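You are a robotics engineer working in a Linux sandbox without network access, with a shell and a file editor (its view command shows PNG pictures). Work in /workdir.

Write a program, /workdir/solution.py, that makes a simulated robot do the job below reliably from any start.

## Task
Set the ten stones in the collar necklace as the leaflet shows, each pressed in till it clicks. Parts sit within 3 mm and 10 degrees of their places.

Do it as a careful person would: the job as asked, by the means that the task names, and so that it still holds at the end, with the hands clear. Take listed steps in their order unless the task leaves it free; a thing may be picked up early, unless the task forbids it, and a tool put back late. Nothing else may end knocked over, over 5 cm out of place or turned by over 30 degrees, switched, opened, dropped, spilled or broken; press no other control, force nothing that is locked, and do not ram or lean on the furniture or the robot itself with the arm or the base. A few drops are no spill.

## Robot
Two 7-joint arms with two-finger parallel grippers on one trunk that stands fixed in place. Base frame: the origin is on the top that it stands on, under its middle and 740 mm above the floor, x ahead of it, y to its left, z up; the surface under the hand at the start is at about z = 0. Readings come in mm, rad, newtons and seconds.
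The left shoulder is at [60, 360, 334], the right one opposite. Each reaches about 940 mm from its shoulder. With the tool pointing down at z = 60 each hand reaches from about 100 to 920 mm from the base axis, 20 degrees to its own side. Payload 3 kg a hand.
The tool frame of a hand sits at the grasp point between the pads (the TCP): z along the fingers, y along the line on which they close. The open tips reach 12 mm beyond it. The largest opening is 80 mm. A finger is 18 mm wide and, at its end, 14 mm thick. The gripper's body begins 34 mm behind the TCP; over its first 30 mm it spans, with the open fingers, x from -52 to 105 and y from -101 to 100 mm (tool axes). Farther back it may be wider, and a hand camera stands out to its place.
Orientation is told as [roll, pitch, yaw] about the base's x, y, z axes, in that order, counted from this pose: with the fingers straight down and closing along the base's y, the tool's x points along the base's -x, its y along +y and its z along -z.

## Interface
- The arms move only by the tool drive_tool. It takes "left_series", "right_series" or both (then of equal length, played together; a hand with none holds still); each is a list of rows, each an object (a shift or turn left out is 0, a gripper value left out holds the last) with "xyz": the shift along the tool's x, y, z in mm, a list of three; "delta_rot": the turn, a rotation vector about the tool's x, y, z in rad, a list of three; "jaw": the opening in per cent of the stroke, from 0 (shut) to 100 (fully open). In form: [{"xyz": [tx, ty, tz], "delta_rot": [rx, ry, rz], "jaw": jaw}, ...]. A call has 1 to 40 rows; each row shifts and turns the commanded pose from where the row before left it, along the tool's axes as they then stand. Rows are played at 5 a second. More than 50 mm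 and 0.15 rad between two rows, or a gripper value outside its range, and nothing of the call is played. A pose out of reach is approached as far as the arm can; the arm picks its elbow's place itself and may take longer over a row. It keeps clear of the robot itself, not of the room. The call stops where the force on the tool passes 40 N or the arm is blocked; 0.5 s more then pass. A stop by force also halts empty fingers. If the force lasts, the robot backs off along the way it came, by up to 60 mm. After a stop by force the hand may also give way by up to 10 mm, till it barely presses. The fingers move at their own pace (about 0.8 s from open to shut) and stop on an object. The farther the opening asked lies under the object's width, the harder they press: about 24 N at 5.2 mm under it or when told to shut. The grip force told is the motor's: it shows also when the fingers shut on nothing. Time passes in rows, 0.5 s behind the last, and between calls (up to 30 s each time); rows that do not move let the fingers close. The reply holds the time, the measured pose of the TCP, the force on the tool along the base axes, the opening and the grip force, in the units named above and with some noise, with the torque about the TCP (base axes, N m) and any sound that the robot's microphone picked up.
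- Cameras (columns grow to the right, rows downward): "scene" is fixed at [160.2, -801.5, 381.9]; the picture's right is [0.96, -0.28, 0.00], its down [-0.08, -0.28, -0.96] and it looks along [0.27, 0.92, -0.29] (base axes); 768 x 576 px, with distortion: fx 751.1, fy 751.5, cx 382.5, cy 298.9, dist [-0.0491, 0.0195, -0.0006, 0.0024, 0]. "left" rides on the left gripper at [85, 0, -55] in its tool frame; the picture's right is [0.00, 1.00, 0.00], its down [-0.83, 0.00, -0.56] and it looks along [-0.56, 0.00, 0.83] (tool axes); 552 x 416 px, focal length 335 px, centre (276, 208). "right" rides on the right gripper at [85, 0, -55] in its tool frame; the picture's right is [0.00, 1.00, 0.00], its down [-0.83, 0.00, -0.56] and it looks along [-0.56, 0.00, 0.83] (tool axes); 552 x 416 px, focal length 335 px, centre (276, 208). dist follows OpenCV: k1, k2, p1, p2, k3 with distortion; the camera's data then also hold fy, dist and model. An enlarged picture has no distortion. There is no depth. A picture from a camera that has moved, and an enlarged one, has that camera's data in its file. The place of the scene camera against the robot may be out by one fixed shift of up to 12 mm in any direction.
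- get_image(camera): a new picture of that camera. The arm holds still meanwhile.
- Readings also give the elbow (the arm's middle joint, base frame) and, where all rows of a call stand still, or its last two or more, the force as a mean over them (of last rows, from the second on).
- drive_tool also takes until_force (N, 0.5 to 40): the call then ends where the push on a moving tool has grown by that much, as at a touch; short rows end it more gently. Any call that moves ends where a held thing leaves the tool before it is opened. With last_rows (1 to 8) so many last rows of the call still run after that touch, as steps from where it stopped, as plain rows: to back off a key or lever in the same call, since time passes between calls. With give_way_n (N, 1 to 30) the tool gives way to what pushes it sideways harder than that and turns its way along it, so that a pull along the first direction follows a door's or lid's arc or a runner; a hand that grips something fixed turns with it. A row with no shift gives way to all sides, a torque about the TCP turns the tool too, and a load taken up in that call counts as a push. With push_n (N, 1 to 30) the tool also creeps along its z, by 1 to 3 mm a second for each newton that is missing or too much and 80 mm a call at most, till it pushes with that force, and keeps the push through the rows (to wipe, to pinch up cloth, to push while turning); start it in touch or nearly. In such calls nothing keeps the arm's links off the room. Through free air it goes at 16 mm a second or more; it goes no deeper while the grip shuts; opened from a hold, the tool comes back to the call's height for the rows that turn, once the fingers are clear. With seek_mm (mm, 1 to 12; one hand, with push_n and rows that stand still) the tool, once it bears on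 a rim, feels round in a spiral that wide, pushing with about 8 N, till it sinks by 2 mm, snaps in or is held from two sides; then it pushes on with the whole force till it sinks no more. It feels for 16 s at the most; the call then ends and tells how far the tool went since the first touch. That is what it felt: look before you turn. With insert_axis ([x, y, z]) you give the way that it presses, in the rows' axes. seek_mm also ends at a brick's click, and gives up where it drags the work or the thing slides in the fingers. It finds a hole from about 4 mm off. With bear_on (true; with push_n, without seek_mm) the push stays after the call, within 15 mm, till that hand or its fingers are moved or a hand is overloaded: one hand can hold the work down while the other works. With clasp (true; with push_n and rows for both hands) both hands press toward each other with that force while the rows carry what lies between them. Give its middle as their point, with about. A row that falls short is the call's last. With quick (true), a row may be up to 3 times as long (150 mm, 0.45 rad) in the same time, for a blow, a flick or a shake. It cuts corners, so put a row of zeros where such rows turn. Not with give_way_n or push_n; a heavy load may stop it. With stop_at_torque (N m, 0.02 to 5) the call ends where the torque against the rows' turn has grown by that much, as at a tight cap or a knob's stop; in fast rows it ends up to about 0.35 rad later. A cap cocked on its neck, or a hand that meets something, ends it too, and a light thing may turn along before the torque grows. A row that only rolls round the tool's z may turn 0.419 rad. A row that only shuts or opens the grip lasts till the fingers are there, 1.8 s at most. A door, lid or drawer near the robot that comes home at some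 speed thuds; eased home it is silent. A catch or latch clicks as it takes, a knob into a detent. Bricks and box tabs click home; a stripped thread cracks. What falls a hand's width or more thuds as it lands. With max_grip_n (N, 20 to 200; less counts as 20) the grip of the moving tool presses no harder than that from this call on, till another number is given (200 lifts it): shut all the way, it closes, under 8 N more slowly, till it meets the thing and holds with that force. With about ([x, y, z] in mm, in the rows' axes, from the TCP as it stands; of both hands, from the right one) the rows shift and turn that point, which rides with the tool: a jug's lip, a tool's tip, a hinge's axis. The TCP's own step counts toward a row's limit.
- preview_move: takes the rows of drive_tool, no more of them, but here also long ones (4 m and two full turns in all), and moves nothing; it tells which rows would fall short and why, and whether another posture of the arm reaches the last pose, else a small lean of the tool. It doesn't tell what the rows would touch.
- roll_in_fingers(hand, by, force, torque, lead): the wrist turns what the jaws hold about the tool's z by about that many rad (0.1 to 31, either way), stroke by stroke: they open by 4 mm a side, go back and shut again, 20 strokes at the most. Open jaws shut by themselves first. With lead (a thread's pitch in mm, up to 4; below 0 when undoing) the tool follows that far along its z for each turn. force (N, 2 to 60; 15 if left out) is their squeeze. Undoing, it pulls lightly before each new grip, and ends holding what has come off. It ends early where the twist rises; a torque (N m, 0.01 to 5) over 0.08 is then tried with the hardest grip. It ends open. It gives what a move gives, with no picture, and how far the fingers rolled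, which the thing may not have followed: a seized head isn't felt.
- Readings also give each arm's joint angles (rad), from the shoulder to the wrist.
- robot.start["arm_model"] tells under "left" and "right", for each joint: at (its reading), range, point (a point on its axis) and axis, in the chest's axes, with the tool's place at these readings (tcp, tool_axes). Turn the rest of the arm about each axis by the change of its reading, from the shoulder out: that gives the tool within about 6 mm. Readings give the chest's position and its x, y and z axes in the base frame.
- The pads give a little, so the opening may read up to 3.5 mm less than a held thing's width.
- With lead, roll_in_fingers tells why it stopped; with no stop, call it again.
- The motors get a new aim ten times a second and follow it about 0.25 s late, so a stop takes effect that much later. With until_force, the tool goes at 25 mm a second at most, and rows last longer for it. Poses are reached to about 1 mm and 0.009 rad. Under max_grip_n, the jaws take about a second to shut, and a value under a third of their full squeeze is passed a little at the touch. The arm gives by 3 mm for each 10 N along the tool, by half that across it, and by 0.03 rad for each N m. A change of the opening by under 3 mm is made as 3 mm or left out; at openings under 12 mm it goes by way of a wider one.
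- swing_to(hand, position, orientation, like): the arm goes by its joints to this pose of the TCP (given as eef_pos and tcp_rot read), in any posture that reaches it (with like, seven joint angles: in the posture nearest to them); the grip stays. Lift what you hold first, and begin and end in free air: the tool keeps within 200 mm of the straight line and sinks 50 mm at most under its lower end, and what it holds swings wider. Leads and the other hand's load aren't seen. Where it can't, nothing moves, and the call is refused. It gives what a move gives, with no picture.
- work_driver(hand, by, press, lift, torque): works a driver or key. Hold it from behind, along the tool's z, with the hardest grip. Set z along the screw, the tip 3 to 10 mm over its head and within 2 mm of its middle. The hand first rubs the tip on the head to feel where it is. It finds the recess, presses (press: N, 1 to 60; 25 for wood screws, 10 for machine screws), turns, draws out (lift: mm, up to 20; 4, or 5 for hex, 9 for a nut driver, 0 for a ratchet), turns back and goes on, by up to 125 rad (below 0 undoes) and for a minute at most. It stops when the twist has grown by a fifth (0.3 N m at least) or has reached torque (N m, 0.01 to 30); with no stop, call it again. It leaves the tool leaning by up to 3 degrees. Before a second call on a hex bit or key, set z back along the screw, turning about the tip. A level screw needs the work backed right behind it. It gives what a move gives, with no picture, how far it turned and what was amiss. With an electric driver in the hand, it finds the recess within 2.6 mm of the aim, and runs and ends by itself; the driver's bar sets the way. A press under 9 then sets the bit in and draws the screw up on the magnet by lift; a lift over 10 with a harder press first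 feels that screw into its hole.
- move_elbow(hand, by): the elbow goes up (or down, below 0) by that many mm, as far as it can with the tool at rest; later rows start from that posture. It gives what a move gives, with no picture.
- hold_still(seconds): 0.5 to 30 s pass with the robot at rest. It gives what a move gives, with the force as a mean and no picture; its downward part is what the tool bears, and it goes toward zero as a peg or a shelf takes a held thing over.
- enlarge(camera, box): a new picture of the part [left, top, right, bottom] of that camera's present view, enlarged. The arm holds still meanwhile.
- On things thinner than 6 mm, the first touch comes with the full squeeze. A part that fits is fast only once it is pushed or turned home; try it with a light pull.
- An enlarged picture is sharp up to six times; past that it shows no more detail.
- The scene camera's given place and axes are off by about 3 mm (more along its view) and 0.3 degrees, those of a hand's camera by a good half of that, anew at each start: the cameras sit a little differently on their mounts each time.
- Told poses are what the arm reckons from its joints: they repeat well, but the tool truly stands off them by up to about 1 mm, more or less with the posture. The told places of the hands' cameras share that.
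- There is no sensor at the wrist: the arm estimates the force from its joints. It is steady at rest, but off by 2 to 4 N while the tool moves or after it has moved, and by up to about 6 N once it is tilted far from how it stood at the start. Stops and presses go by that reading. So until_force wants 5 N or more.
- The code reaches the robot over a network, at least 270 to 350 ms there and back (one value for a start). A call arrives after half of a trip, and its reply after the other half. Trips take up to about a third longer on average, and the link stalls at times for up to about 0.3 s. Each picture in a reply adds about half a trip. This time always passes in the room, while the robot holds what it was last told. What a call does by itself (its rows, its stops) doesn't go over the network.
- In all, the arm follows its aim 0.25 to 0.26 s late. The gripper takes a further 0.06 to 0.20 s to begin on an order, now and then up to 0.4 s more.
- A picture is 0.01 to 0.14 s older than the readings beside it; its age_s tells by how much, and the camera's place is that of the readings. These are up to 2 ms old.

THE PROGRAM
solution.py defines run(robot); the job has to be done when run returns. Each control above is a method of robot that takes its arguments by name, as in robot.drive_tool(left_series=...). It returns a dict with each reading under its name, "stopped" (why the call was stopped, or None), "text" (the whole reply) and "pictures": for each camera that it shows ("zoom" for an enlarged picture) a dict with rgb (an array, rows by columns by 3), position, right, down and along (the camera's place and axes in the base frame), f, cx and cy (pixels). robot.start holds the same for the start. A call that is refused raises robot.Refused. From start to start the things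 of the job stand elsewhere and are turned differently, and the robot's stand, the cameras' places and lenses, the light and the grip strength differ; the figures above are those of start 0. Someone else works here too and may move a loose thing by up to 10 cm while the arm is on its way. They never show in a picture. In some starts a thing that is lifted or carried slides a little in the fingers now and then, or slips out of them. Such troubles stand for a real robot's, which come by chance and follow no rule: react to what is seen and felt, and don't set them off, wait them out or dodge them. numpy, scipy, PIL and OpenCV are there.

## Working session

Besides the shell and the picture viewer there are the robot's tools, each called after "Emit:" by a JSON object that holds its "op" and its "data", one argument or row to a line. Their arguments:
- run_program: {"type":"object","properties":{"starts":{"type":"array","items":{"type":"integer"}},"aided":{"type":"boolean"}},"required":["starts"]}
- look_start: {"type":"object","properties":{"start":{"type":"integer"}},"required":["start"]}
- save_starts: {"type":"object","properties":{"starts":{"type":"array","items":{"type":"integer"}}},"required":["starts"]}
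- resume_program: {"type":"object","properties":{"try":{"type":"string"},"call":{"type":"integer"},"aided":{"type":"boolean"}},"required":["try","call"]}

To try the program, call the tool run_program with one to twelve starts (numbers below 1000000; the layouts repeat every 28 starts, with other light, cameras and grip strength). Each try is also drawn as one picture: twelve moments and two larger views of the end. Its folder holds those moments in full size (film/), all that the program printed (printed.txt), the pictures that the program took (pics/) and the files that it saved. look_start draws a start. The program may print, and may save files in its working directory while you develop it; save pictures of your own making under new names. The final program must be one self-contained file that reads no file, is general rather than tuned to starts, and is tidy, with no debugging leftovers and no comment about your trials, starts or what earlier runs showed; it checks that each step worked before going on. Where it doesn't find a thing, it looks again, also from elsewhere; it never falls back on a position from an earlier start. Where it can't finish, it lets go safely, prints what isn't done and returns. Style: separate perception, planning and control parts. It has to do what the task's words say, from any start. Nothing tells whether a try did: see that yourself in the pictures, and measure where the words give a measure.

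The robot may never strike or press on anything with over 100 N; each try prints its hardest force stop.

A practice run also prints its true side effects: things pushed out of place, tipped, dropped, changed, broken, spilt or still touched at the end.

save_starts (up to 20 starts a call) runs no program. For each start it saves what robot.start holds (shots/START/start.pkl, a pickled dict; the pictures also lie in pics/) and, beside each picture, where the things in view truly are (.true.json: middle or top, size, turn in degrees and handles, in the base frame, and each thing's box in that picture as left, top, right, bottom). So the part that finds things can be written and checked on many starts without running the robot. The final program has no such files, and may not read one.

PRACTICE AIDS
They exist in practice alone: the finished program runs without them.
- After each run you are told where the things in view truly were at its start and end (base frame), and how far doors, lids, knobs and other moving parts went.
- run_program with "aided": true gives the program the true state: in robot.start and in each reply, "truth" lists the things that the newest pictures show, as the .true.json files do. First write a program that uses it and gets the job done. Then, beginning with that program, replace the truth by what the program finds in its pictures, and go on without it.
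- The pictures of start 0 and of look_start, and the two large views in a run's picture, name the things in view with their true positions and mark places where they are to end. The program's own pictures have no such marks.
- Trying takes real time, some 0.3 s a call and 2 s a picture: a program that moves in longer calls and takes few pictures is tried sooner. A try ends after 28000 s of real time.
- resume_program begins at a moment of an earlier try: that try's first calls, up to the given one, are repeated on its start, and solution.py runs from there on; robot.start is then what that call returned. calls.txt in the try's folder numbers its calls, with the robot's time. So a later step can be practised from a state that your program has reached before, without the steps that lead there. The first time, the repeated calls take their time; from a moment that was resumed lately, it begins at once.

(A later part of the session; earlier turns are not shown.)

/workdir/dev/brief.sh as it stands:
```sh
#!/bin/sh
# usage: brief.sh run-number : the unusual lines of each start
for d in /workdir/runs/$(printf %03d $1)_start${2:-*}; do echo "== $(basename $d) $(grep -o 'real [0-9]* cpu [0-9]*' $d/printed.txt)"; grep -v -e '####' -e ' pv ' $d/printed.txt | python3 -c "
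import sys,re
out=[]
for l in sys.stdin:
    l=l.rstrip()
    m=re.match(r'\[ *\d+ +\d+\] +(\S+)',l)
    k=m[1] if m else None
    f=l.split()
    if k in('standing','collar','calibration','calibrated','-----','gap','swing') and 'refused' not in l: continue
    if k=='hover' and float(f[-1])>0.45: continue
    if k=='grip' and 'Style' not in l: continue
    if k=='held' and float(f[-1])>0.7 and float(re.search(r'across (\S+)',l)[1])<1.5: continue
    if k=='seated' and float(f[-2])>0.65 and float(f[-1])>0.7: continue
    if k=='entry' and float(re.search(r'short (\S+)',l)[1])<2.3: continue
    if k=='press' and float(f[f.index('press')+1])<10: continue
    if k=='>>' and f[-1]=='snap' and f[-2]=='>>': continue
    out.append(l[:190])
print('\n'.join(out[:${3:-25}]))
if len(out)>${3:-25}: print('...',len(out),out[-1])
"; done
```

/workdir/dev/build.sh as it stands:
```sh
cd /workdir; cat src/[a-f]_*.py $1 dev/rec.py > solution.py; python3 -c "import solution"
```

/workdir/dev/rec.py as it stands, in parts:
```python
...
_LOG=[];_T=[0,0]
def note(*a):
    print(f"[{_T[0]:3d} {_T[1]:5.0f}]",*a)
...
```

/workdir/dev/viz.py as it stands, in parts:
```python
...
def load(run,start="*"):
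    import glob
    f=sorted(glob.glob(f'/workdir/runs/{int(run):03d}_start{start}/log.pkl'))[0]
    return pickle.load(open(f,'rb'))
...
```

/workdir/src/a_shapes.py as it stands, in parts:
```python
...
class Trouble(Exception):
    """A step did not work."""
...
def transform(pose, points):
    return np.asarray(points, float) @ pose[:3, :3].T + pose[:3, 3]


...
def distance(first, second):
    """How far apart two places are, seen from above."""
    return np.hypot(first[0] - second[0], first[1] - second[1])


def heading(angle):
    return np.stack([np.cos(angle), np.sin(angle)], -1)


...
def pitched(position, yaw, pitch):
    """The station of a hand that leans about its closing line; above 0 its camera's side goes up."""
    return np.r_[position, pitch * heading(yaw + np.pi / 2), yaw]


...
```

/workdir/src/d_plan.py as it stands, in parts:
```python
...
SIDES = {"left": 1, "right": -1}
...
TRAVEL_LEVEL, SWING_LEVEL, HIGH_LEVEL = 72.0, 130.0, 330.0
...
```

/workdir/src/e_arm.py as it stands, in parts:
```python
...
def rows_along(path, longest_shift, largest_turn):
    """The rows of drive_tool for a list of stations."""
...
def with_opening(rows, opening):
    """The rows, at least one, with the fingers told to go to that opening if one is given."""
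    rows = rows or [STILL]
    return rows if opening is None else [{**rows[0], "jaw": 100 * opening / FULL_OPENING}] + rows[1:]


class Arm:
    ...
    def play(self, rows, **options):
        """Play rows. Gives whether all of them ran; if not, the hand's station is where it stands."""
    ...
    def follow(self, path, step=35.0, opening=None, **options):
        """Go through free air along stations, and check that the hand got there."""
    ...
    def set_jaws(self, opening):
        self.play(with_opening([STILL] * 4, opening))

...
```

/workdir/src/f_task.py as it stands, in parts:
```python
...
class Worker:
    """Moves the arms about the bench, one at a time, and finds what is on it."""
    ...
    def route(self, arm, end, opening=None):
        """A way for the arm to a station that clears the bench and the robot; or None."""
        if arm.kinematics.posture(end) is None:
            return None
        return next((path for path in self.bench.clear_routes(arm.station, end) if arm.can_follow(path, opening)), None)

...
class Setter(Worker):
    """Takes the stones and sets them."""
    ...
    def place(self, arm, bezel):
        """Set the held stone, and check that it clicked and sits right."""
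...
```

Emit:
{"op": "run_program", "data": {
  "starts": [0,2,6,7,8,10,11,12]
}}

```text
start 0: the program ran to its end; ended at 539 s after 451 calls; force stops 0; side effects: none; picture: runs/017_start0/film.png
truly, at the start (base frame, mm): oval stone middle [232.0, -175.0, 8.0], turned -131.0 degrees; pear stone middle [327.0, 254.0, 8.0], turned 114.0 degrees; square stone middle [197.0, 40.0, 8.0], turned 173.0 degrees; round stone middle [503.0, 161.0, 8.0], turned -19.0 degrees; round stone middle [466.0, 245.0, 8.0], turned -84.0 degrees; round stone middle [245.0, -216.0, 8.0], turned -178.0 degrees; square stone middle [166.0, 107.0, 8.0], turned 79.0 degrees; round stone middle [496.0, 307.0, 8.0], turned -97.0 degrees; round stone middle [365.0, -145.0, 8.0], turned -90.0 degrees; round stone middle [397.0, 269.0, 8.0], turned 171.0 degrees; leaflet middle [645.0, 24.0, 133.0], turned -85.0 degrees; sealed paste carton middle [690.0, 460.0, 45.0], turned -86.0 degrees
truly, at the end (base frame, mm): oval stone middle [307.0, 60.0, 31.0], turned -91.0 degrees; pear stone middle [261.0, 60.0, 31.0], turned -90.0 degrees; square stone middle [315.0, 97.0, 31.0], turned 179.0 degrees; round stone middle [337.0, 126.0, 31.0], turned 0.0 degrees; round stone middle [368.0, 144.0, 31.0], turned -90.0 degrees; round stone middle [277.0, 24.0, 31.0], turned -120.0 degrees; square stone middle [315.0, 23.0, 31.0], turned -90.0 degrees; round stone middle [337.0, -6.0, 31.0], turned -121.0 degrees; round stone middle [368.0, -24.0, 31.0], turned -120.0 degrees; round stone middle [277.0, 96.0, 31.0], turned -149.0 degrees; sealed paste carton middle [690.0, 460.0, 45.0], turned -86.0 degrees
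################################################################################################################################################################################################################################################################################################################################################################################################################################################################################################################################################################################################################################################################################################################################################################################################################################################################################################################################################################################################################################################################################################################################################################################################################################################################################################################################################################################################################################################################################################################################################################################################################################################################################################################################################################################################################################################################################################################################################################################################################################################################################################################################################################################################################################################################################################################################################################################################################################################################################################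################################################################################### real 347 cpu 15

start 2: the program ran to its end; ended at 562 s after 430 calls; force stops 0; side effects: none; picture: runs/017_start2/film.png
truly, at the start (base frame, mm): pear stone middle [337.0, 258.0, 8.0], turned 139.0 degrees; square stone middle [267.0, 144.0, 8.0], turned 154.0 degrees; round stone middle [447.0, -328.0, 8.0], turned 54.0 degrees; round stone middle [324.0, 110.0, 8.0], turned -97.0 degrees; round stone middle [437.0, -235.0, 8.0], turned -71.0 degrees; square stone middle [399.0, -308.0, 8.0], turned -88.0 degrees; round stone middle [396.0, 244.0, 8.0], turned 166.0 degrees; round stone middle [296.0, -192.0, 8.0], turned -24.0 degrees; leaflet middle [633.0, -127.0, 133.0], turned -92.0 degrees; sealed paste carton middle [690.0, 360.0, 45.0], turned -86.0 degrees
truly, at the end (base frame, mm): oval stone middle [307.0, -40.0, 31.0], turned 90.0 degrees; pear stone middle [262.0, -40.0, 31.0], turned -90.0 degrees; square stone middle [315.0, -3.0, 31.0], turned -90.0 degrees; round stone middle [337.0, -106.0, 31.0], turned 30.0 degrees; round stone middle [368.0, 44.0, 31.0], turned -60.0 degrees; round stone middle [277.0, -76.0, 31.0], turned -89.0 degrees; square stone middle [315.0, -77.0, 31.0], turned 0.0 degrees; round stone middle [337.0, 27.0, 31.0], turned -150.0 degrees; round stone middle [368.0, -124.0, 31.0], turned -60.0 degrees; round stone middle [277.0, -4.0, 31.0], turned 120.0 degrees; sealed paste carton middle [690.0, 360.0, 45.0], turned -86.0 degrees; leaflet middle [633.0, -127.0, 133.0], turned -92.0 degrees
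################################################################################################################################################################################################################################################################################################################################################################################################################################################################################################################################################################################################################################################################################################################################################################################################################################################################################################################################################################################################################################################################################################################################################################################################################################################################################################################################################################################################################################################################################################################################################################################################################################################################################################################################################################################################################################################################################################################################################################################################################################################################################################################################################################################################################################################################################################################################################################################################################################################################################################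################################################################################### real 334 cpu 13

start 6: the program ran to its end; ended at 610 s after 481 calls; force stops 0; side effects: none; picture: runs/017_start6/film.png
truly, at the start (base frame, mm): oval stone middle [509.0, -198.0, 8.0], turned 106.0 degrees; pear stone middle [202.0, -99.0, 8.0], turned -131.0 degrees; square stone middle [199.0, -29.0, 8.0], turned 65.0 degrees; round stone middle [127.0, -197.0, 8.0], turned -12.0 degrees; round stone middle [224.0, 156.0, 8.0], turned -122.0 degrees; round stone middle [312.0, -190.0, 8.0], turned -76.0 degrees; square stone middle [328.0, -323.0, 8.0], turned 94.0 degrees; round stone middle [370.0, 320.0, 8.0], turned 74.0 degrees; round stone middle [168.0, 19.0, 8.0], turned -141.0 degrees; round stone middle [125.0, 141.0, 8.0], turned 76.0 degrees; leaflet middle [648.0, -25.0, 133.0], turned -92.0 degrees; sealed paste carton middle [690.0, 360.0, 45.0], turned -86.0 degrees; end loop middle [425.0, -656.0, 16.0], turned -90.0 degrees
truly, at the end (base frame, mm): oval stone middle [307.0, -40.0, 31.0], turned 90.0 degrees; pear stone middle [261.0, -40.0, 31.0], turned -90.0 degrees; square stone middle [315.0, -3.0, 31.0], turned 3.0 degrees; round stone middle [337.0, -106.0, 31.0], turned 60.0 degrees; round stone middle [368.0, 44.0, 31.0], turned -90.0 degrees; round stone middle [277.0, -4.0, 31.0], turned -119.0 degrees; square stone middle [315.0, -77.0, 31.0], turned 90.0 degrees; round stone middle [337.0, 26.0, 31.0], turned 120.0 degrees; round stone middle [368.0, -124.0, 31.0], turned -60.0 degrees; round stone middle [277.0, -76.0, 31.0], turned 0.0 degrees; sealed paste carton middle [690.0, 360.0, 45.0], turned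 -86.0 degrees
#################################################################################################################################################################################################################################################################################################################################################################################################################################################################################################################################################################################################################################################################################################################################################################################################################################################################################################################################################################################################################################################################################################################################################################################################################################################################################################################################################################################################################################################################################################################################################################################################################################################################################################################################################################################################################################################################################################################################################################################################################################################################################################################################################################################################################################################################################################################################################################################################################################################################################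################################################################################################## real 368 cpu 24

start 7: the program ran to its end; ended at 511 s after 395 calls; force stops 0; side effects: none; picture: runs/017_start7/film.png
truly, at the start (base frame, mm): oval stone middle [245.0, -182.0, 8.0], turned 146.0 degrees; pear stone middle [449.0, 274.0, 8.0], turned 147.0 degrees; square stone middle [158.0, 131.0, 8.0], turned -166.0 degrees; round stone middle [322.0, -141.0, 8.0], turned 29.0 degrees; round stone middle [356.0, 227.0, 8.0], turned 154.0 degrees; round stone middle [234.0, -139.0, 8.0], turned -77.0 degrees; square stone middle [380.0, -99.0, 8.0], turned -129.0 degrees; round stone middle [520.0, 108.0, 8.0], turned -169.0 degrees; round stone middle [497.0, -65.0, 8.0], turned 142.0 degrees; leaflet middle [661.0, 74.0, 133.0], turned -90.0 degrees; sealed paste carton middle [690.0, 460.0, 45.0], turned -86.0 degrees
truly, at the end (base frame, mm): oval stone middle [307.0, 60.0, 31.0], turned -90.0 degrees; pear stone middle [261.0, 60.0, 31.0], turned -90.0 degrees; square stone middle [315.0, 97.0, 31.0], turned 90.0 degrees; round stone middle [337.0, -6.0, 31.0], turned -30.0 degrees; round stone middle [368.0, 144.0, 31.0], turned 150.0 degrees; round stone middle [277.0, 96.0, 31.0], turned 0.0 degrees; square stone middle [315.0, 23.0, 31.0], turned -90.0 degrees; round stone middle [337.0, 126.0, 31.0], turned -150.0 degrees; round stone middle [368.0, -24.0, 31.0], turned -180.0 degrees; round stone middle [277.0, 24.0, 31.0], turned -180.0 degrees; sealed paste carton middle [690.0, 460.0, 45.0], turned -86.0 degrees
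################################################################################################################################################################################################################################################################################################################################################################################################################################################################################################################################################################################################################################################################################################################################################################################################################################################################################################################################################################################################################################################################################################################################################################################################################################################################################################################################################################################################################################################################################################################################################################################################################################################################################################################################################################################################################################################################################################################################################################################################################################################################################################################################################################################################################################################################################################################################################################################################################################################################################################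################################################################################### real 314 cpu 13

start 8: the program ran to its end; ended at 472 s after 396 calls; force stops 0; side effects: none; picture: runs/017_start8/film.png
truly, at the start (base frame, mm): oval stone middle [150.0, -186.0, 8.0], turned 91.0 degrees; pear stone middle [164.0, 142.0, 8.0], turned 157.0 degrees; square stone middle [386.0, 285.0, 8.0], turned 86.0 degrees; round stone middle [405.0, -164.0, 8.0], turned -64.0 degrees; round stone middle [341.0, 225.0, 8.0], turned -111.0 degrees; round stone middle [206.0, -71.0, 8.0], turned -19.0 degrees; square stone middle [337.0, -317.0, 8.0], turned 144.0 degrees; round stone middle [193.0, 187.0, 8.0], turned 10.0 degrees; round stone middle [115.0, -19.0, 8.0], turned -101.0 degrees; round stone middle [495.0, 229.0, 8.0], turned -110.0 degrees; sealed paste carton middle [690.0, 460.0, 45.0], turned -86.0 degrees; leaflet middle [646.0, 51.0, 133.0], turned -89.0 degrees; end loop middle [425.0, -556.0, 16.0], turned -90.0 degrees; faceted bead middle [355.0, -550.0, 8.0], turned 90.0 degrees; charm bar middle [425.0, -630.0, 49.0], turned -100.0 degrees; flat bead middle [300.0, -520.0, 5.0], turned 90.0 degrees
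truly, at the end (base frame, mm): oval stone middle [307.0, 60.0, 31.0], turned -90.0 degrees; pear stone middle [261.0, 60.0, 31.0], turned -90.0 degrees; square stone middle [315.0, 97.0, 31.0], turned -1.0 degrees; round stone middle [337.0, -6.0, 31.0], turned -120.0 degrees; round stone middle [368.0, 144.0, 31.0], turned -90.0 degrees; round stone middle [277.0, 96.0, 31.0], turned -90.0 degrees; square stone middle [315.0, 23.0, 31.0], turned -180.0 degrees; round stone middle [337.0, 126.0, 31.0], turned -61.0 degrees; round stone middle [368.0, -24.0, 31.0], turned 150.0 degrees; round stone middle [277.0, 24.0, 31.0], turned -120.0 degrees; sealed paste carton middle [690.0, 460.0, 45.0], turned -86.0 degrees
#####################################################################################################################################################################################################################################################################################################################################################################################################################################################################################################################################################################################################################################################################################################################################################################################################################################################################################################################################################################################################################################################################################################################################################################################################################################################################################################################################################################################################################################################################################################################################################################################################################################################################################################################################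############################################################################################################################################################################################################################################################################################################################################################################################################################################################################################################################################################################################################################################################################################################################################################################################################################################## real 312 cpu 13

start 10: the program ran to its end; ended at 563 s after 421 calls; force stops 0; side effects: none; picture: runs/017_start10/film.png
truly, at the start (base frame, mm): oval stone middle [340.0, -219.0, 8.0], turned -173.0 degrees; pear stone middle [317.0, 128.0, 8.0], turned 97.0 degrees; square stone middle [395.0, 249.0, 8.0], turned 37.0 degrees; round stone middle [485.0, -221.0, 8.0], turned 131.0 degrees; round stone middle [221.0, 119.0, 8.0], turned 179.0 degrees; round stone middle [199.0, -257.0, 8.0], turned -155.0 degrees; square stone middle [523.0, -25.0, 8.0], turned -154.0 degrees; round stone middle [321.0, 172.0, 8.0], turned -88.0 degrees; round stone middle [176.0, -75.0, 8.0], turned -105.0 degrees; round stone middle [143.0, 194.0, 8.0], turned -14.0 degrees; sealed paste carton middle [690.0, 360.0, 45.0], turned -86.0 degrees; leaflet middle [657.0, -15.0, 133.0], turned -87.0 degrees
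truly, at the end (base frame, mm): oval stone middle [307.0, -40.0, 31.0], turned 90.0 degrees; pear stone middle [261.0, -40.0, 31.0], turned -90.0 degrees; square stone middle [315.0, -77.0, 31.0], turned 0.0 degrees; round stone middle [337.0, -106.0, 31.0], turned 90.0 degrees; round stone middle [368.0, 44.0, 31.0], turned 120.0 degrees; round stone middle [277.0, -76.0, 31.0], turned -60.0 degrees; square stone middle [315.0, -3.0, 31.0], turned -90.0 degrees; round stone middle [337.0, 26.0, 31.0], turned -30.0 degrees; round stone middle [368.0, -124.0, 31.0], turned -180.0 degrees; round stone middle [277.0, -4.0, 31.0], turned -90.0 degrees; sealed paste carton middle [690.0, 360.0, 45.0], turned -86.0 degrees
#####################################################################################################################################################################################################################################################################################################################################################################################################################################################################################################################################################################################################################################################################################################################################################################################################################################################################################################################################################################################################################################################################################################################################################################################################################################################################################################################################################################################################################################################################################################################################################################################################################################################################################################################################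############################################################################################################################################################################################################################################################################################################################################################################################################################################################################################################################################################################################################################################################################################################################################################################################################################################## real 347 cpu 12

start 11: the program ran to its end; ended at 562 s after 450 calls; force stops 0; side effects: none; picture: runs/017_start11/film.png
truly, at the start (base frame, mm): oval stone middle [308.0, -279.0, 8.0], turned 36.0 degrees; pear stone middle [337.0, 124.0, 8.0], turned -30.0 degrees; square stone middle [523.0, 99.0, 8.0], turned -119.0 degrees; round stone middle [402.0, -229.0, 8.0], turned -158.0 degrees; round stone middle [152.0, 178.0, 8.0], turned -123.0 degrees; round stone middle [328.0, -181.0, 8.0], turned 0.0 degrees; square stone middle [499.0, -200.0, 8.0], turned 76.0 degrees; round stone middle [463.0, 146.0, 8.0], turned 113.0 degrees; round stone middle [271.0, 126.0, 8.0], turned 55.0 degrees; round stone middle [217.0, 76.0, 8.0], turned 64.0 degrees; leaflet middle [650.0, -77.0, 133.0], turned -91.0 degrees; sealed paste carton middle [690.0, 360.0, 45.0], turned -86.0 degrees
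truly, at the end (base frame, mm): oval stone middle [307.0, -40.0, 31.0], turned 90.0 degrees; pear stone middle [261.0, -40.0, 31.0], turned -90.0 degrees; square stone middle [315.0, -3.0, 31.0], turned -90.0 degrees; round stone middle [337.0, -106.0, 31.0], turned 121.0 degrees; round stone middle [368.0, -124.0, 31.0], turned 151.0 degrees; round stone middle [277.0, -76.0, 31.0], turned -60.0 degrees; square stone middle [315.0, -77.0, 31.0], turned -178.0 degrees; round stone middle [337.0, 26.0, 31.0], turned 150.0 degrees; round stone middle [368.0, 44.0, 31.0], turned 90.0 degrees; round stone middle [277.0, -4.0, 31.0], turned 59.0 degrees; sealed paste carton middle [690.0, 360.0, 45.0], turned -86.0 degrees
####################################################################################################################################################################################################################################################################################################################################################################################################################################################################################################################################################################################################################################################################################################################################################################################################################################################################################################################################################################################################################################################################################################################################################################################################################################################################################################################################################################################################################################################################################################################################################################################################################################################################################################################################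############################################################################################################################################################################################################################################################################################################################################################################################################################################################################################################################################################################################################################################################################################################################################################################################################################################### real 335 cpu 13

start 12: the program ran to its end; ended at 574 s after 436 calls; force stops 0; side effects: none; picture: runs/017_start12/film.png
truly, at the start (base frame, mm): oval stone middle [401.0, -233.0, 8.0], turned 24.0 degrees; pear stone middle [199.0, 70.0, 8.0], turned 163.0 degrees; square stone middle [337.0, 250.0, 8.0], turned -66.0 degrees; round stone middle [333.0, -203.0, 8.0], turned 2.0 degrees; round stone middle [282.0, 200.0, 8.0], turned -16.0 degrees; round stone middle [196.0, -46.0, 8.0], turned 65.0 degrees; square stone middle [499.0, -77.0, 8.0], turned -13.0 degrees; round stone middle [226.0, 236.0, 8.0], turned 125.0 degrees; round stone middle [445.0, -209.0, 8.0], turned -160.0 degrees; round stone middle [456.0, 169.0, 8.0], turned -62.0 degrees; leaflet middle [646.0, -28.0, 133.0], turned -94.0 degrees; sealed paste carton middle [690.0, 410.0, 45.0], turned -86.0 degrees
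truly, at the end (base frame, mm): oval stone middle [307.0, 10.0, 31.0], turned -90.0 degrees; pear stone middle [261.0, 10.0, 31.0], turned -90.0 degrees; square stone middle [315.0, 47.0, 31.0], turned 0.0 degrees; round stone middle [337.0, -56.0, 31.0], turned -60.0 degrees; round stone middle [368.0, 94.0, 31.0], turned -90.0 degrees; round stone middle [277.0, 46.0, 31.0], turned 31.0 degrees; square stone middle [315.0, -27.0, 31.0], turned 0.0 degrees; round stone middle [337.0, 76.0, 31.0], turned 60.0 degrees; round stone middle [368.0, -74.0, 31.0], turned -179.0 degrees; round stone middle [277.0, -26.0, 31.0], turned 30.0 degrees; sealed paste carton middle [690.0, 410.0, 45.0], turned -86.0 degrees
############################################################################################################################################################################################################################################################################################################################################################################################################################################################################################################################################################################################################################################################################################################################################################################################################################################################################################################################################################################################################################################################################################################################################################################################################################################################################################################################################################################################################################################################################################################################################################################################################################################################################################################################################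####################################################################################################################################################################################################################################################################################################################################################################################################################################################################################################################################################################################################################################################################################################################################################################################################################################### real 428 cpu 88
```

```bash
cd /workdir && sed -i 's/<1.5: continue/<2.5: continue/' dev/brief.sh; dev/brief.sh 17; grep -h '] swing \[' runs/017*/printed.txt | python3 -c "
import sys,re,numpy as np
R=[]
for l in sys.stdin:
    m=re.findall(r'\[([^\[\]]*)\]',l)
    R.append(np.array(m[2].split(),float))
R=np.array(R);print(len(R),np.percentile(np.abs(R).max(1),[50,90,99,100]))
"; grep -h '] swing \[' runs/017_start12/printed.txt | head -12
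```

```text
== 017_start0 real 347 cpu 15
[ 87   117]    >> stopped in row 29 (right hand): the held thing left the tool; the commanded pose is now the measured one
middle purple stone: the right hand stopped in row 29 (right hand): the held thing left the tool; the commanded pose is now the measured one
[219   312] held green [-2.09  1.92 -2.41] across 3.63 [0.6 1.7 0.1] 0.91
right green stone: the stone cannot be set as it sits in the fingers
[222   318] put down [384.99  59.95  41.83   0.     0.    -0.39] tilt 0.0
[235   341]    >> stopped in row 5 (left hand): the held thing left the tool; the commanded pose is now the measured one
right green stone: the left hand stopped in row 5 (left hand): the held thing left the tool; the commanded pose is now the measured one
right blue stone: the stone needs another grip
All ten stones are set.
== 017_start10 real 347 cpu 12
All ten stones are set.
== 017_start11 real 335 cpu 13
All ten stones are set.
== 017_start12 real 428 cpu 88
[114   156] held red [0.96 2.49 0.62] across 2.72 [ 0.3 -0.1 -0.1] 0.97
right pink stone: the stone needs another grip
[157   237] grip left [456.81 173.57  13.5    0.     0.    -1.6 ] 17.0 31 1.18 4 Style(pitch=0.0, along=-4, side=0, high=False)
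[167   253] put down [380.38  14.44  33.65  -0.    -0.    -0.79] tilt 0.0
[183   274] hover collar [ 0.18 -0.28  0.29] 0.45
[220   360] grip right [503.51 -74.74  13.5    0.     0.    -0.22] 18.0 28 3.58 4 Style(pitch=0.0, along=4, side=0, high=False)
[230   378] put down [387.95  10.53  33.53   0.     0.    -0.  ] tilt 0.0
All ten stones are set.
== 017_start2 real 334 cpu 13
right green stone: the stone cannot be set as it sits in the fingers
[216   336] put down [383.58 -38.41  41.94   0.    -0.     0.79] tilt 0.01
All ten stones are set.
== 017_start6 real 368 cpu 24
[123   178] grip right [ 505.59 -196.67   16.53    0.06   -0.4     0.15] 20.8 35 4.73 4 Style(pitch=-0.4, along=0, side=0, high=False)
[133   197] put down [380.62 -40.76  36.46   0.15  -0.37   0.39] tilt 0.0
[220   321]    >> stopped in row 5 (right hand): the held thing left the tool; the commanded pose is now the measured one
left green stone: the right hand stopped in row 5 (right hand): the held thing left the tool; the commanded pose is now the measured one
[240   360] fallen green 3 [314.3  -2.3  32.1] tilt 0.0 [0.68 0.68 0.68 0.68 0.68 0.68 0.68 0.68 0.68 0.68 0.68 0.68 0.68 0.29 0.68 0.28]
left yellow stone: the stone is no longer where it was
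All ten stones are set.
== 017_start7 real 314 cpu 13
All ten stones are set.
== 017_start8 real 312 cpu 13
All ten stones are set.
277 [0.03   0.27   0.4972 0.68  ]
[ 15    27] swing [ 0.52  0.08  0.43  2.6  -0.08  0.47  1.62] [-0.1  -0.    0.1   0.   -0.01  0.    0.01]
[ 16    28] swing [ 0.74  0.08  0.21  2.6  -0.04  0.47  1.59] [-0.03 -0.    0.03 -0.    0.    0.    0.  ]
[ 17    29] swing [0.96 0.07 0.   2.61 0.   0.46 1.56] [-0.08  0.    0.08 -0.   -0.01  0.    0.01]
[ 40    55] swing [ 0.51  0.13  0.46  2.55 -0.13  0.49  1.69] [-0.01 -0.01  0.01 -0.    0.01  0.   -0.01]
[ 41    56] swing [ 0.75  0.12  0.23  2.55 -0.07  0.48  1.64] [-0.02 -0.01  0.02 -0.    0.01  0.   -0.01]
[ 42    58] swing [1.   0.11 0.   2.55 0.   0.48 1.6 ] [-0.03 -0.    0.03 -0.   -0.    0.01  0.  ]
[ 75    90] swing [ 0.16 -0.38 -0.14  2.24 -0.05  1.28  0.05] [-0.01  0.    0.01  0.    0.   -0.   -0.  ]
[ 76    92] swing [-0.   -0.38  0.    2.24  0.    1.28 -0.  ] [-0. -0.  0. -0. -0.  0.  0.]
[103   134] swing [ 1.29 -0.01 -0.23  2.72  0.    0.42  0.77] [ 0.23 -0.   -0.23 -0.   -0.01  0.    0.  ]
[104   136] swing [ 1.06 -0.01  0.    2.73  0.01  0.42  0.77] [ 0.45 -0.   -0.46 -0.   -0.01  0.    0.01]
[150   209] swing [ 0.73 -0.52 -0.6   2.22 -0.3   1.35  0.26] [-0.03  0.06  0.01  0.01  0.04 -0.03 -0.04]
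[151   210] swing [ 0.48 -0.47 -0.4   2.23 -0.2   1.32  0.17] [-0.02  0.06 -0.    0.01  0.04 -0.03 -0.04]
```

```bash
cd /workdir && cat > dev/drop.py <<'EOF'

# ---- experiment: let each stone fall once, to practise finding and righting it
_rng=np.random.default_rng(int(__import__('time').time()*1000)%100000)
_done=set()
_place=Setter.place
def _dropping(self,arm,bezel):
    if bezel in _done: return _place(self,arm,bezel)
    _done.add(bezel)
    for _ in range(50):
        u=_rng.random();pitch=0
        if u<0.6:
            a=_rng.uniform(-1.5,1.5);r=_rng.uniform(62,145 if abs(a)<0.5 else 108);p=[-r*np.cos(a),r*np.sin(a)];kind='plate'
            if _rng.random()<0.3: pitch=0.7
        elif u<0.75:
            p=[_rng.uniform(-159,30),_rng.choice([-118,118])+_rng.uniform(-3,8)*1] if _rng.random()<.6 else [-159-_rng.uniform(-2,6),_rng.uniform(-110,110)];kind='edge'
        elif u<0.82:
            p=[_rng.uniform(15,45),_rng.choice([-1,1])*_rng.uniform(50,95)];kind='clamp'
        else:
            p=[_rng.uniform(-200,30),_rng.choice([-1,1])*_rng.uniform(140,250)];kind='bench';pitch=0.78
        P=transform(self.bench.collar,[*p,TRAVEL_LEVEL])
        st=pitched(P,-0.4*SIDES[arm.hand],pitch)
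        path=self.route(arm,st)
        if path is not None: break
    arm.follow(path[1:],step=25)
    go=_rng.uniform(0,12);d=heading(_rng.uniform(0,6.28))
    arm.follow([st-np.r_[d*go*2,0,0,0,0]])
    end=st+np.r_[d*go*3,0,0,0,0]
    arm.play(with_opening(rows_along([arm.station,end],max(go,1),0.1),arm.gap+12))
    arm.station=end
    arm.set_jaws(0)
    note('DROP',kind,P[:2].round(),pitch,round(go))
    raise Trouble('dropped on purpose')
Setter.place=_dropping
_insp=Worker.inspect
def _inspect(self,colour,place):
    _insp(self,colour,place)
    T=_LOG[-1]['truth'] or []
    T=T['things'] if isinstance(T,dict) else T
    T=[t for t in T if 'stone' in t['name'] and distance(t.get('centre',[0,0]),place)<22]
    note('TRUTH near',colour,place.round(),[(t['name'][:4],t['centre'],t['yaw'],t['tilt']) for t in T])
Worker.inspect=_inspect
EOF
sh dev/build.sh dev/drop.py; python3 - <<'EOF'
import pickle,glob
for f in sorted(glob.glob('/workdir/runs/*/log.pkl'))[:12]:
    try: D=pickle.load(open(f,'rb'))
    except Exception as e: continue
    L=D['log'] if isinstance(D,dict) else D
    t=[l.get('truth') for l in L if l.get('truth')]
    if t: print(f,str(t[0])[:300]);break
EOF
```

```text
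Traceback (most recent call last):
  File "<stdin>", line 6, in <module>
AttributeError: 'tuple' object has no attribute 'get'
```

Emit:
{"op": "run_program", "data": {
  "starts": [13,16],
  "aided": true
}}

```text
start 13: the program ran to its end; ended at 2001 s after 1214 calls; force stops 0; side effects: none; picture: runs/018_start13/film.png
truly, at the start (base frame, mm): oval stone middle [173.0, -61.0, 8.0], turned -142.0 degrees; pear stone middle [142.0, 56.0, 8.0], turned 65.0 degrees; square stone middle [228.0, 116.0, 8.0], turned -154.0 degrees; round stone middle [377.0, -338.0, 8.0], turned 103.0 degrees; round stone middle [400.0, 284.0, 8.0], turned -31.0 degrees; round stone middle [350.0, -271.0, 8.0], turned 103.0 degrees; square stone middle [540.0, -320.0, 8.0], turned -122.0 degrees; round stone middle [410.0, 134.0, 8.0], turned 136.0 degrees; round stone middle [203.0, -238.0, 8.0], turned -14.0 degrees; round stone middle [517.0, 66.0, 8.0], turned -115.0 degrees; leaflet middle [667.0, 39.0, 133.0], turned -90.0 degrees; sealed paste carton middle [690.0, 360.0, 45.0], turned -86.0 degrees
truly, at the end (base frame, mm): oval stone middle [307.0, -40.0, 31.0], turned 91.0 degrees; pear stone middle [261.0, -40.0, 31.0], turned -90.0 degrees; square stone middle [398.0, -114.0, 30.0], turned 174.0 degrees; round stone middle [337.0, -106.0, 31.0], turned 150.0 degrees; round stone middle [368.0, 44.0, 31.0], turned -150.0 degrees; round stone middle [277.0, -4.0, 31.0], turned 91.0 degrees; square stone middle [315.0, -3.0, 31.0], turned -89.0 degrees; round stone middle [337.0, 26.0, 31.0], turned -150.0 degrees; round stone middle [368.0, -124.0, 31.0], turned -60.0 degrees; round stone middle [432.0, -24.0, 29.0], turned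 -25.0 degrees; sealed paste carton middle [690.0, 360.0, 45.0], turned -86.0 degrees
##########################################################################################################################################################################################################################################################################################################################################################################################################################################################################################################################################################################################################################################################################################################################################################################################################################################################################################################################################################################################################################################################################################################################################################################################################################################################################################################################################################################################################################################################################################################################################################################################################################################################################################################################################################################################################################################################################################################################################################################################################################################################################################################################################################################################################################################################################################################################################################################################################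###################################################################################################################################################################### real 4506 cpu 3333

start 16: the program ran to its end; ended at 2756 s after 2107 calls; force stops 0; side effects: none; picture: runs/018_start16/film.png
truly, at the start (base frame, mm): oval stone middle [409.0, -249.0, 8.0], turned 151.0 degrees; pear stone middle [514.0, 68.0, 8.0], turned 119.0 degrees; square stone middle [169.0, 88.0, 8.0], turned 126.0 degrees; round stone middle [394.0, -146.0, 8.0], turned 122.0 degrees; round stone middle [225.0, 236.0, 8.0], turned -176.0 degrees; round stone middle [515.0, -177.0, 8.0], turned 104.0 degrees; square stone middle [195.0, -60.0, 8.0], turned -99.0 degrees; round stone middle [237.0, 338.0, 8.0], turned 19.0 degrees; round stone middle [342.0, -134.0, 8.0], turned -27.0 degrees; round stone middle [198.0, 173.0, 8.0], turned 64.0 degrees; leaflet middle [651.0, 136.0, 133.0], turned -88.0 degrees; sealed paste carton middle [690.0, 460.0, 45.0], turned -86.0 degrees
truly, at the end (base frame, mm): oval stone middle [307.0, 60.0, 31.0], turned 90.0 degrees; pear stone middle [261.0, 60.0, 31.0], turned -90.0 degrees; square stone middle [315.0, 97.0, 31.0], turned -180.0 degrees; round stone middle [337.0, -6.0, 31.0], turned 60.0 degrees; round stone middle [218.0, 173.0, 8.0], turned -99.0 degrees; round stone middle [277.0, 96.0, 31.0], turned 121.0 degrees; square stone middle [315.0, 23.0, 31.0], turned 180.0 degrees; round stone middle [337.0, 126.0, 31.0], turned 0.0 degrees; round stone middle [368.0, 144.0, 31.0], turned -60.0 degrees; round stone middle [52.0, -16.0, 8.0], turned 158.0 degrees; leaflet middle [651.0, 136.0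, 133.0], turned -88.0 degrees; sealed paste carton middle [690.0, 460.0, 45.0], turned -86.0 degrees
##########################################################################################################################################################################################################################################################################################################################################################################################################################################################################################################################################################################################################################################################################################################################################################################################################################################################################################################################################################################################################################################################################################################################################################################################################################################################################################################################################################################################################################################################################################################################################################################################################################################################################################################################################################################################################################################################################################################################################################################################################################################################################################################################################################################################################################################################################################################################################################################################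######################################################################################################################################################################################## real 1803 cpu 70
```

```bash
cd /workdir; dev/brief.sh 18 13 400 | grep -v 'dropped on purpose' | uniq -c -f3 | cut -c5-210 | head -90
```

```text
  1 == 018_start13 real 4506 cpu 3333
  1 [ 91   134] DROP plate [351.  30.] 0.7 2
  1 [117   196] fallen purple 2 [266.   29.2  27.1] tilt 180.0 [0.18 0.22 0.77 0.19 0.3  0.17 0.22 0.16 0.17 0.26 0.19 0.25 0.18 0.17 0.18 0.21]
  1 [117   196] TRUTH near purple [275.  21.  32.] [('pear', [264.0, 29.0, 28.0], -72.0, 180)]
  1 [121   212] grip left [270.89  31.15  39.98  -0.11   0.17  -2.56] 18.4 32 18.84 4 Style(pitch=-0.2, along=0, side=0, high=False)
  1 [123   217] still lies [ 0.1 -0.1  0.3] 0.97
  1 [132   233] put down [378.46 -45.94  45.52   0.55  -0.55  -2.36] tilt 2.18
  1 [157   282] fallen purple 2 [392.5 -32.4  27.3] tilt 180.0 [0.86 0.24 0.23 0.17 0.2  0.26 0.15 0.15 0.11 0.14 0.22 0.24 0.21 0.18 0.25 0.12]
  1 [157   282] TRUTH near purple [399. -43.  32.] [('pear', [391.0, -33.0, 28.0], -92.0, 180)]
  1 [157   282] grip right [398.87 -33.26  36.28   0.12   0.38   2.84] 18.4 32 18.26 4 Style(pitch=-0.4, along=0, side=0, high=False)
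  1 [159   292] still lies [ 0.5 -0.2  0.3] 0.97
  1 [168   308] put down [381.02 -35.67  44.13  -0.55  -0.55   2.36] tilt 2.01
  1 [189   355] fallen purple 3 [394.2 -45.   27.2] tilt 180.0 [0.85 0.19 0.15 0.15 0.16 0.21 0.21 0.14 0.15 0.14 0.16 0.19 0.24 0.22 0.17 0.18]
  1 [189   355] TRUTH near purple [396. -36.  32.] [('pear', [393.0, -45.0, 28.0], -101.0, 180)]
  1 [189   355] grip right [400.35 -46.81  36.3    0.17   0.36   2.69] 18.4 32 18.14 4 Style(pitch=-0.4, along=0, side=0, high=False)
  1 [191   364] still lies [ 0.4 -0.2  0.2] 0.98
  1 [200   381] put down [381.01 -35.87  45.15  -0.55  -0.55   2.36] tilt 1.97
  1 [221   427] fallen purple 3 [394.8 -45.9  27.1] tilt 180.0 [0.88 0.21 0.17 0.18 0.18 0.18 0.18 0.16 0.21 0.19 0.15 0.17 0.16 0.22 0.25 0.17]
  1 [221   427] TRUTH near purple [397. -37.  32.] [('pear', [393.0, -46.0, 28.0], -101.0, 180)]
  1 [221   427] grip right [401.15 -46.46  36.17  -0.03   0.4    3.22] 18.4 32 18.37 4 Style(pitch=-0.4, along=0, side=0, high=False)
  1 [223   437] still lies [-0.2 -0.1  0.4] 0.93
  1 [233   455] put down [379.69 -35.92  42.15  -0.55  -0.55   2.36] tilt 1.99
  1 [246   480] fallen purple 3 [391.7 -47.3  27.3] tilt 180.0 [0.18 0.27 0.14 0.89 0.22 0.18 0.17 0.15 0.16 0.2  0.18 0.2  0.23 0.27 0.23 0.2 ]
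  1 [246   480] TRUTH near purple [383. -45.  32.] [('pear', [390.0, -47.0, 28.0], -180.0, 180)]
  1 [246   480] grip right [391.16 -53.63  36.34   0.39  -0.1    1.32] 18.4 32 17.73 4 Style(pitch=-0.4, along=0, side=0, high=False)
  1 [248   487] still lies [-0.5 -0.2  0.4] 0.97
  1 [257   504] put down [380.63 -36.37  43.13  -0.55  -0.55   2.36] tilt 2.0
  1 [279   547] fallen purple 3 [393.8 -43.7  27.3] tilt 180.0 [0.85 0.22 0.23 0.2  0.31 0.17 0.22 0.15 0.18 0.23 0.17 0.17 0.13 0.18 0.15 0.19]
  1 [279   547] TRUTH near purple [399. -54.  32.] [('pear', [392.0, -44.0, 28.0], -87.0, 180)]
  1 [279   547] grip right [395.69 -44.15  36.3    0.13  -0.38   0.32] 18.4 32 18.11 4 Style(pitch=-0.4, along=0, side=0, high=False)
  1 [281   554] still lies [ 0.2 -0.4  0.2] 0.85
  1 [290   571] put down [426.9  -40.32  36.36   0.     0.78   0.  ] tilt 2.0
  1 [312   612] fallen purple 3 [400.7 -39.1  27.3] tilt 180.0 [0.88 0.16 0.14 0.23 0.12 0.2  0.16 0.14 0.17 0.19 0.18 0.21 0.18 0.29 0.15 0.14]
  1 [312   612] TRUTH near purple [395. -29.  32.] [('pear', [399.0, -39.0, 28.0], -104.0, 180)]
  1 [312   612] grip right [407.8  -40.05  36.89  -0.01   0.55   3.16] 18.4 32 17.81 4 Style(pitch=-0.55, along=0, side=0, high=False)
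  1 [314   622] still lies [ 0.6 -0.   0. ] 0.94
  1 [324   640] put down [377.85 -35.65  43.74  -0.55  -0.55   2.36] tilt 1.84
  1 [337   664] fallen purple 3 [387.7 -37.2  27.8] tilt 90.0 [0.78 0.78 0.18 0.25 0.26 0.78 0.4  0.29 0.29 0.28 0.16 0.78 0.19 0.4  0.25 0.78]
  1 [337   664] TRUTH near purple [387. -42.  32.] [('pear', [386.0, -37.0, 27.0], -130.0, 90)]
  1 [340   672] grip right [388.75 -38.01  36.32   0.26   0.3    2.43] 26.5 41 9.54 4 Style(pitch=-0.4, along=0, side=0, high=False)
  1 [342   679] still lies [-0.1  0.   0.2] 0.86
  1 [350   697] put down [424.61 -39.11  36.36   0.     0.78   0.  ] tilt 0.35
  1 [395   782] DROP plate [319. -18.] 0 1
  1 [422   837] fallen red 3 [336.5 -15.5  31.8] tilt 22.0 [0.87 0.87 0.87 0.87 0.87 0.87 0.87 0.87 0.87 0.87 0.87 0.87 0.87 0.87 0.87 0.87]
  1 [422   837] TRUTH near red [338. -16.  32.] [('oval', [335.0, -16.0, 31.0], 105.0, 22)]
  1 [429   855] grip left [336.19 -15.32  40.87   0.     0.    -0.32] 23.0 37 2.38 4 Style(pitch=0.0, along=0, side=0, high=False)
  1 [431   860] still lies [-0.2  0.4  0.1] 0.92
  1 [439   875] put down [380.18 -38.91  35.99  -0.15  -0.35  -0.39] tilt 0.03
  1 [481   949] DROP clamp [419.  21.] 0 4
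  1 [499   983] fallen pink 3 [433.1 -23.7  28.6] tilt 90.0 [0.77 0.77 0.77 0.77 0.42 0.77 0.77 0.39 0.77 0.22 0.24 0.78 0.77 0.78 0.39 0.73]
  1 [499   983] TRUTH near pink [432. -21.  32.] [('roun', [432.0, -24.0, 29.0], -25.0, 90)]
 10 right pink stone: there is no such stone that a hand can get at
  1 [531  1095] DROP plate [ 383. -109.] 0 9
  1 [542  1116] fallen green 3 [ 399.6 -114.1   30.8] tilt 21.0 [0.6 0.6 0.6 0.6 0.6 0.6 0.6 0.6 0.6 0.6 0.6 0.6 0.6 0.6 0.6 0.6]
  1 [542  1116] TRUTH near green [ 400. -115.   32.] [('squa', [398.0, -114.0, 30.0], 174.0, 21)]
 10 right green stone: there is no such stone that a hand can get at
  1 [578  1240] DROP plate [ 349. -126.] 0.7 1
  1 [606  1299] fallen yellow 3 [ 339.8 -202.6    8.6] tilt 137.0 [0.59 0.55 0.59 0.59 0.58 0.58 0.59 0.59 0.17 0.16 0.15 0.32 0.32 0.17 0.14 0.13]
  1 [606  1299] TRUTH near yellow [ 335. -203.   12.] [('roun', [339.0, -203.0, 9.0], 110.0, 136)]
  1 [609  1306] grip right [ 339.54 -203.06   15.24    0.16   -0.11    0.97] 16.5 30 11.27 4 Style(pitch=-0.2, along=0, side=0, high=False)
  1 [611  1310] still lies [ 0.1 -0.1  0.1] 0.92
  1 [619  1327] put down [387.74 -38.63  36.5    0.     0.65   0.  ] tilt 1.5
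  1 [638  1357] fallen yellow 3 [381.8 -39.2  28.4] tilt 90.0 [0.81 0.81 0.81 0.81 0.81 0.81 0.82 0.82 0.26 0.26 0.45 0.29 0.81 0.81 0.31 0.81]
  1 [638  1357] TRUTH near yellow [379. -39.  32.] [('roun', [381.0, -39.0, 28.0], 90.0, 90)]
  1 [638  1357] grip right [381.56 -39.24  35.3    0.    -0.2    0.  ] 16.4 30 5.43 4 Style(pitch=-0.2, along=0, side=0, high=False)
  1 [640  1365] still lies [-0.2 -0.5  0.1] 0.86
  1 [648  1382] put down [382.31  -1.72  36.36  -0.72  -0.3    1.96] tilt 0.59
  1 [692  1459] DROP bench [ 243. -209.] 0.78 8
  1 [710  1498] fallen yellow 3 [ 211.3 -208.3    7.1] tilt 24.0 [0.26 0.25 0.25 0.25 0.27 0.26 0.25 0.26 0.24 0.27 0.24 0.25 0.27 0.27 0.26 0.3 ]
  1 [710  1498] TRUTH near yellow [ 210. -209.   12.] [('roun', [211.0, -210.0, 9.0], 63.0, 90)]
  1 right yellow stone: there is no such stone that a hand can get at
  1 [796  1662] fallen yellow 3 [ 212.2 -209.1    8.6] tilt 90.0 [0.74 0.75 0.74 0.74 0.28 0.33 0.32 0.74 0.75 0.25 0.26 0.26 0.74 0.27 0.2  0.24]
  1 [796  1662] TRUTH near yellow [ 210. -209.   12.] [('roun', [211.0, -210.0, 9.0], 63.0, 90)]
  1 [799  1670] grip left [ 216.58 -197.81   16.08   -0.19   -0.35   -0.48] 16.6 51 7.9 4 Style(pitch=-0.4, along=0, side=-12, high=False)
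  1 [801  1673] still lies [ 0.3 -0.1  0.2] 0.8
  1 [808  1685]    >> stopped in row 4 (left hand): the held thing left the tool; the commanded pose is now the measured one
  1 right yellow stone: the left hand stopped in row 4 (left hand): the held thing left the tool; the commanded pose is now the measured one
  1 [828  1722] fallen yellow 3 [ 219.5 -197.7    8.6] tilt 90.0 [0.72 0.71 0.71 0.71 0.34 0.32 0.71 0.72 0.72 0.3  0.71 0.3  0.3  0.29 0.21 0.29]
  1 [828  1722] TRUTH near yellow [ 217. -197.   12.] [('roun', [219.0, -199.0, 9.0], 63.0, 90)]
  1 [831  1729] grip left [ 218.32 -197.11   16.14   -0.19   -0.35   -0.49] 16.5 30 5.76 4 Style(pitch=-0.4, along=0, side=0, high=False)
  1 [833  1733] still lies [0.1 0.  0.1] 0.83
  1 [841  1750] put down [380.97 -77.72  36.36   0.72  -0.3   -1.96] tilt 0.39
  1 [885  1824]    >> stopped in row 5 (left hand): the held thing left the tool; the commanded pose is now the measured one
  1 left blue stone: the left hand stopped in row 5 (left hand): the held thing left the tool; the commanded pose is now the measured one
  1 [926  1895] DROP plate [304.  13.] 0.7 10
 20 right pink stone: there is no such stone that a hand can get at
  1 Not set: right pink stone, right green stone
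```

```bash
cd /workdir && dev/brief.sh 18 16 400 | grep -v -e 'dropped on purpose' -e 'still lies' | uniq -c -f3 | sed -E 's/\[0\.[0-9 .]*\]$//' | cut -c5-170 | head -100
```

```text
  1 == 018_start16 real 1803 cpu 70
  1 [ 99   131] DROP plate [319.  64.] 0.7 7
  1 [123   174] fallen purple 3 [242.8 122.9  27.8] tilt 90.0 
  1 [123   174] TRUTH near purple [243. 122.  32.] [('pear', [244.0, 123.0, 27.0], -88.0, 90)]
  1 [129   193] grip left [244.13 123.1   36.28  -0.01   0.4   -3.11] 26.5 41 10.39 4 Style(pitch=-0.4, along=0, side=0, high=False)
  1 [139   215] put down [378.8   22.24  36.36   0.72  -0.3   -1.96] tilt 0.32
  1 [181   286]    >> stopped in row 17 (right hand): the held thing left the tool; the commanded pose is now the measured one
  1 middle red stone: the right hand stopped in row 17 (right hand): the held thing left the tool; the commanded pose is now the measured one
  1 [228   364] DROP plate [294.  55.] 0 1
  1 [247   407] lag [ 6.693  7.07   3.586 -0.001  0.003  0.069]
  1 left pink stone: the left hand did not get to its place
  1 [248   408] swing refused it found no way there; nothing moved [ 80.1  -73.   175.3   -0.     0.    -4.31] [ 2.24 -0.1  -0.73  2.61 -0.11  0.6  -2.71]
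  1 [248   408] swing refused it found no way there; nothing moved [ 80.1  -73.   175.3   -0.     0.    -4.31] [ 2.   -0.09 -0.48  2.61 -0.07  0.59 -2.74]
  1 [248   408] swing refused it found no way there; nothing moved [ 80.1  -73.   175.3   -0.     0.    -4.31] [ 1.76 -0.07 -0.24  2.61 -0.03  0.59 -2.77]
  1 [248   408] swing refused it found no way there; nothing moved [ 80.1  -73.   175.3   -0.     0.    -4.31] [ 1.52 -0.06  0.    2.61  0.01  0.59 -2.79]
  1 [283   487] swing refused it found no way there; nothing moved [ 71.36 -77.45 171.71   0.     0.    -4.38] [ 2.6  -0.13 -1.08  2.59 -0.22  0.6  -2.68]
  1 [283   487] swing refused it found no way there; nothing moved [ 71.36 -77.45 171.71   0.     0.    -4.38] [ 2.34 -0.11 -0.81  2.59 -0.17  0.6  -2.72]
  1 [283   487] swing refused it found no way there; nothing moved [ 71.36 -77.45 171.71   0.     0.    -4.38] [ 2.07 -0.09 -0.54  2.6  -0.11  0.59 -2.76]
  1 [283   487] swing refused it found no way there; nothing moved [ 71.36 -77.45 171.71   0.     0.    -4.38] [ 1.81 -0.07 -0.27  2.6  -0.06  0.59 -2.8 ]
  1 [283   487] swing refused it found no way there; nothing moved [ 71.36 -77.45 171.71   0.     0.    -4.38] [ 1.54 -0.04  0.    2.6  -0.    0.58 -2.84]
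  1 [285   492] fallen pink 2 [ 50.5 -16.7   8. ] tilt 90.0 
  1 [285   492] TRUTH near pink [ 52. -20.  12.] [('roun', [52.0, -16.0, 8.0], 158.0, 90)]
 10 right pink stone: there is no such stone that a hand can get at
  1 [324   564] DROP plate [356. 137.] 0 9
  1 [332   590] grip left [341.27  96.58  38.81   0.12   0.22  -0.49] 21.2 35 1.82 4 Style(pitch=0.25, along=0, side=0, high=False)
  1 left green stone: the stone is no longer where it was
  1 [337   608] grip left [342.88  95.08  36.5    0.     0.    -0.62] 21.6 36 2.34 4 Style(pitch=0.0, along=4, side=0, high=False)
  1 [347   623] put down [384.53  60.17  36.44  -0.01  -0.02  -0.39] tilt 0.0
  1 [386   685] DROP plate [378. -29.] 0 10
  1 [398   705] fallen green 3 [360.1 -31.1  35.1] tilt 0.0 
  1 [398   705] TRUTH near green [363. -32.  34.] [('squa', [362.0, -31.0, 35.0], -157.0, 0)]
  1 [401   712] grip right [360.09 -31.08  40.64   0.     0.     0.41] 18.0 32 0.43 4 Style(pitch=0.0, along=0, side=0, high=False)
  1 [411   733] put down [380.79  59.67  33.61   0.    -0.01   0.39] tilt 0.02
  1 [426   760]    >> stopped in row 5 (left hand): the held thing left the tool; the commanded pose is now the measured one
  1 right green stone: the left hand stopped in row 5 (left hand): the held thing left the tool; the commanded pose is now the measured one
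  1 [470   832] DROP edge [229. 158.] 0 9
 10 right yellow stone: there is no such stone that a hand can get at
  1 [921  1690] DROP edge [236.  76.] 0 5
  1 [936  1714] fallen blue 1 [235.   81.3  28. ] tilt 1.0 
  1 [936  1714] TRUTH near blue [248.  83.  12.] [('roun', [237.0, 81.0, 28.0], -98.0, 0)]
  1 [973  1783] DROP plate [297. 102.] 0.7 10
  1 [989  1808] fallen blue 3 [276.7 146.7  28.5] tilt 91.0 
  1 [989  1808] TRUTH near blue [273. 145.  32.] [('roun', [279.0, 146.0, 29.0], -59.0, 90)]
  1 [992  1814] grip right [275.55 145.95  36.07   0.21  -0.34   0.56] 17.0 31 5.3 4 Style(pitch=-0.4, along=0, side=0, high=False)
  1 [1003  1837] put down [358.06  62.26  36.36  -0.3    0.72   0.39] tilt 0.27
 20 right pink stone: there is no such stone that a hand can get at
  1 Not set: right pink stone, right yellow stone
```

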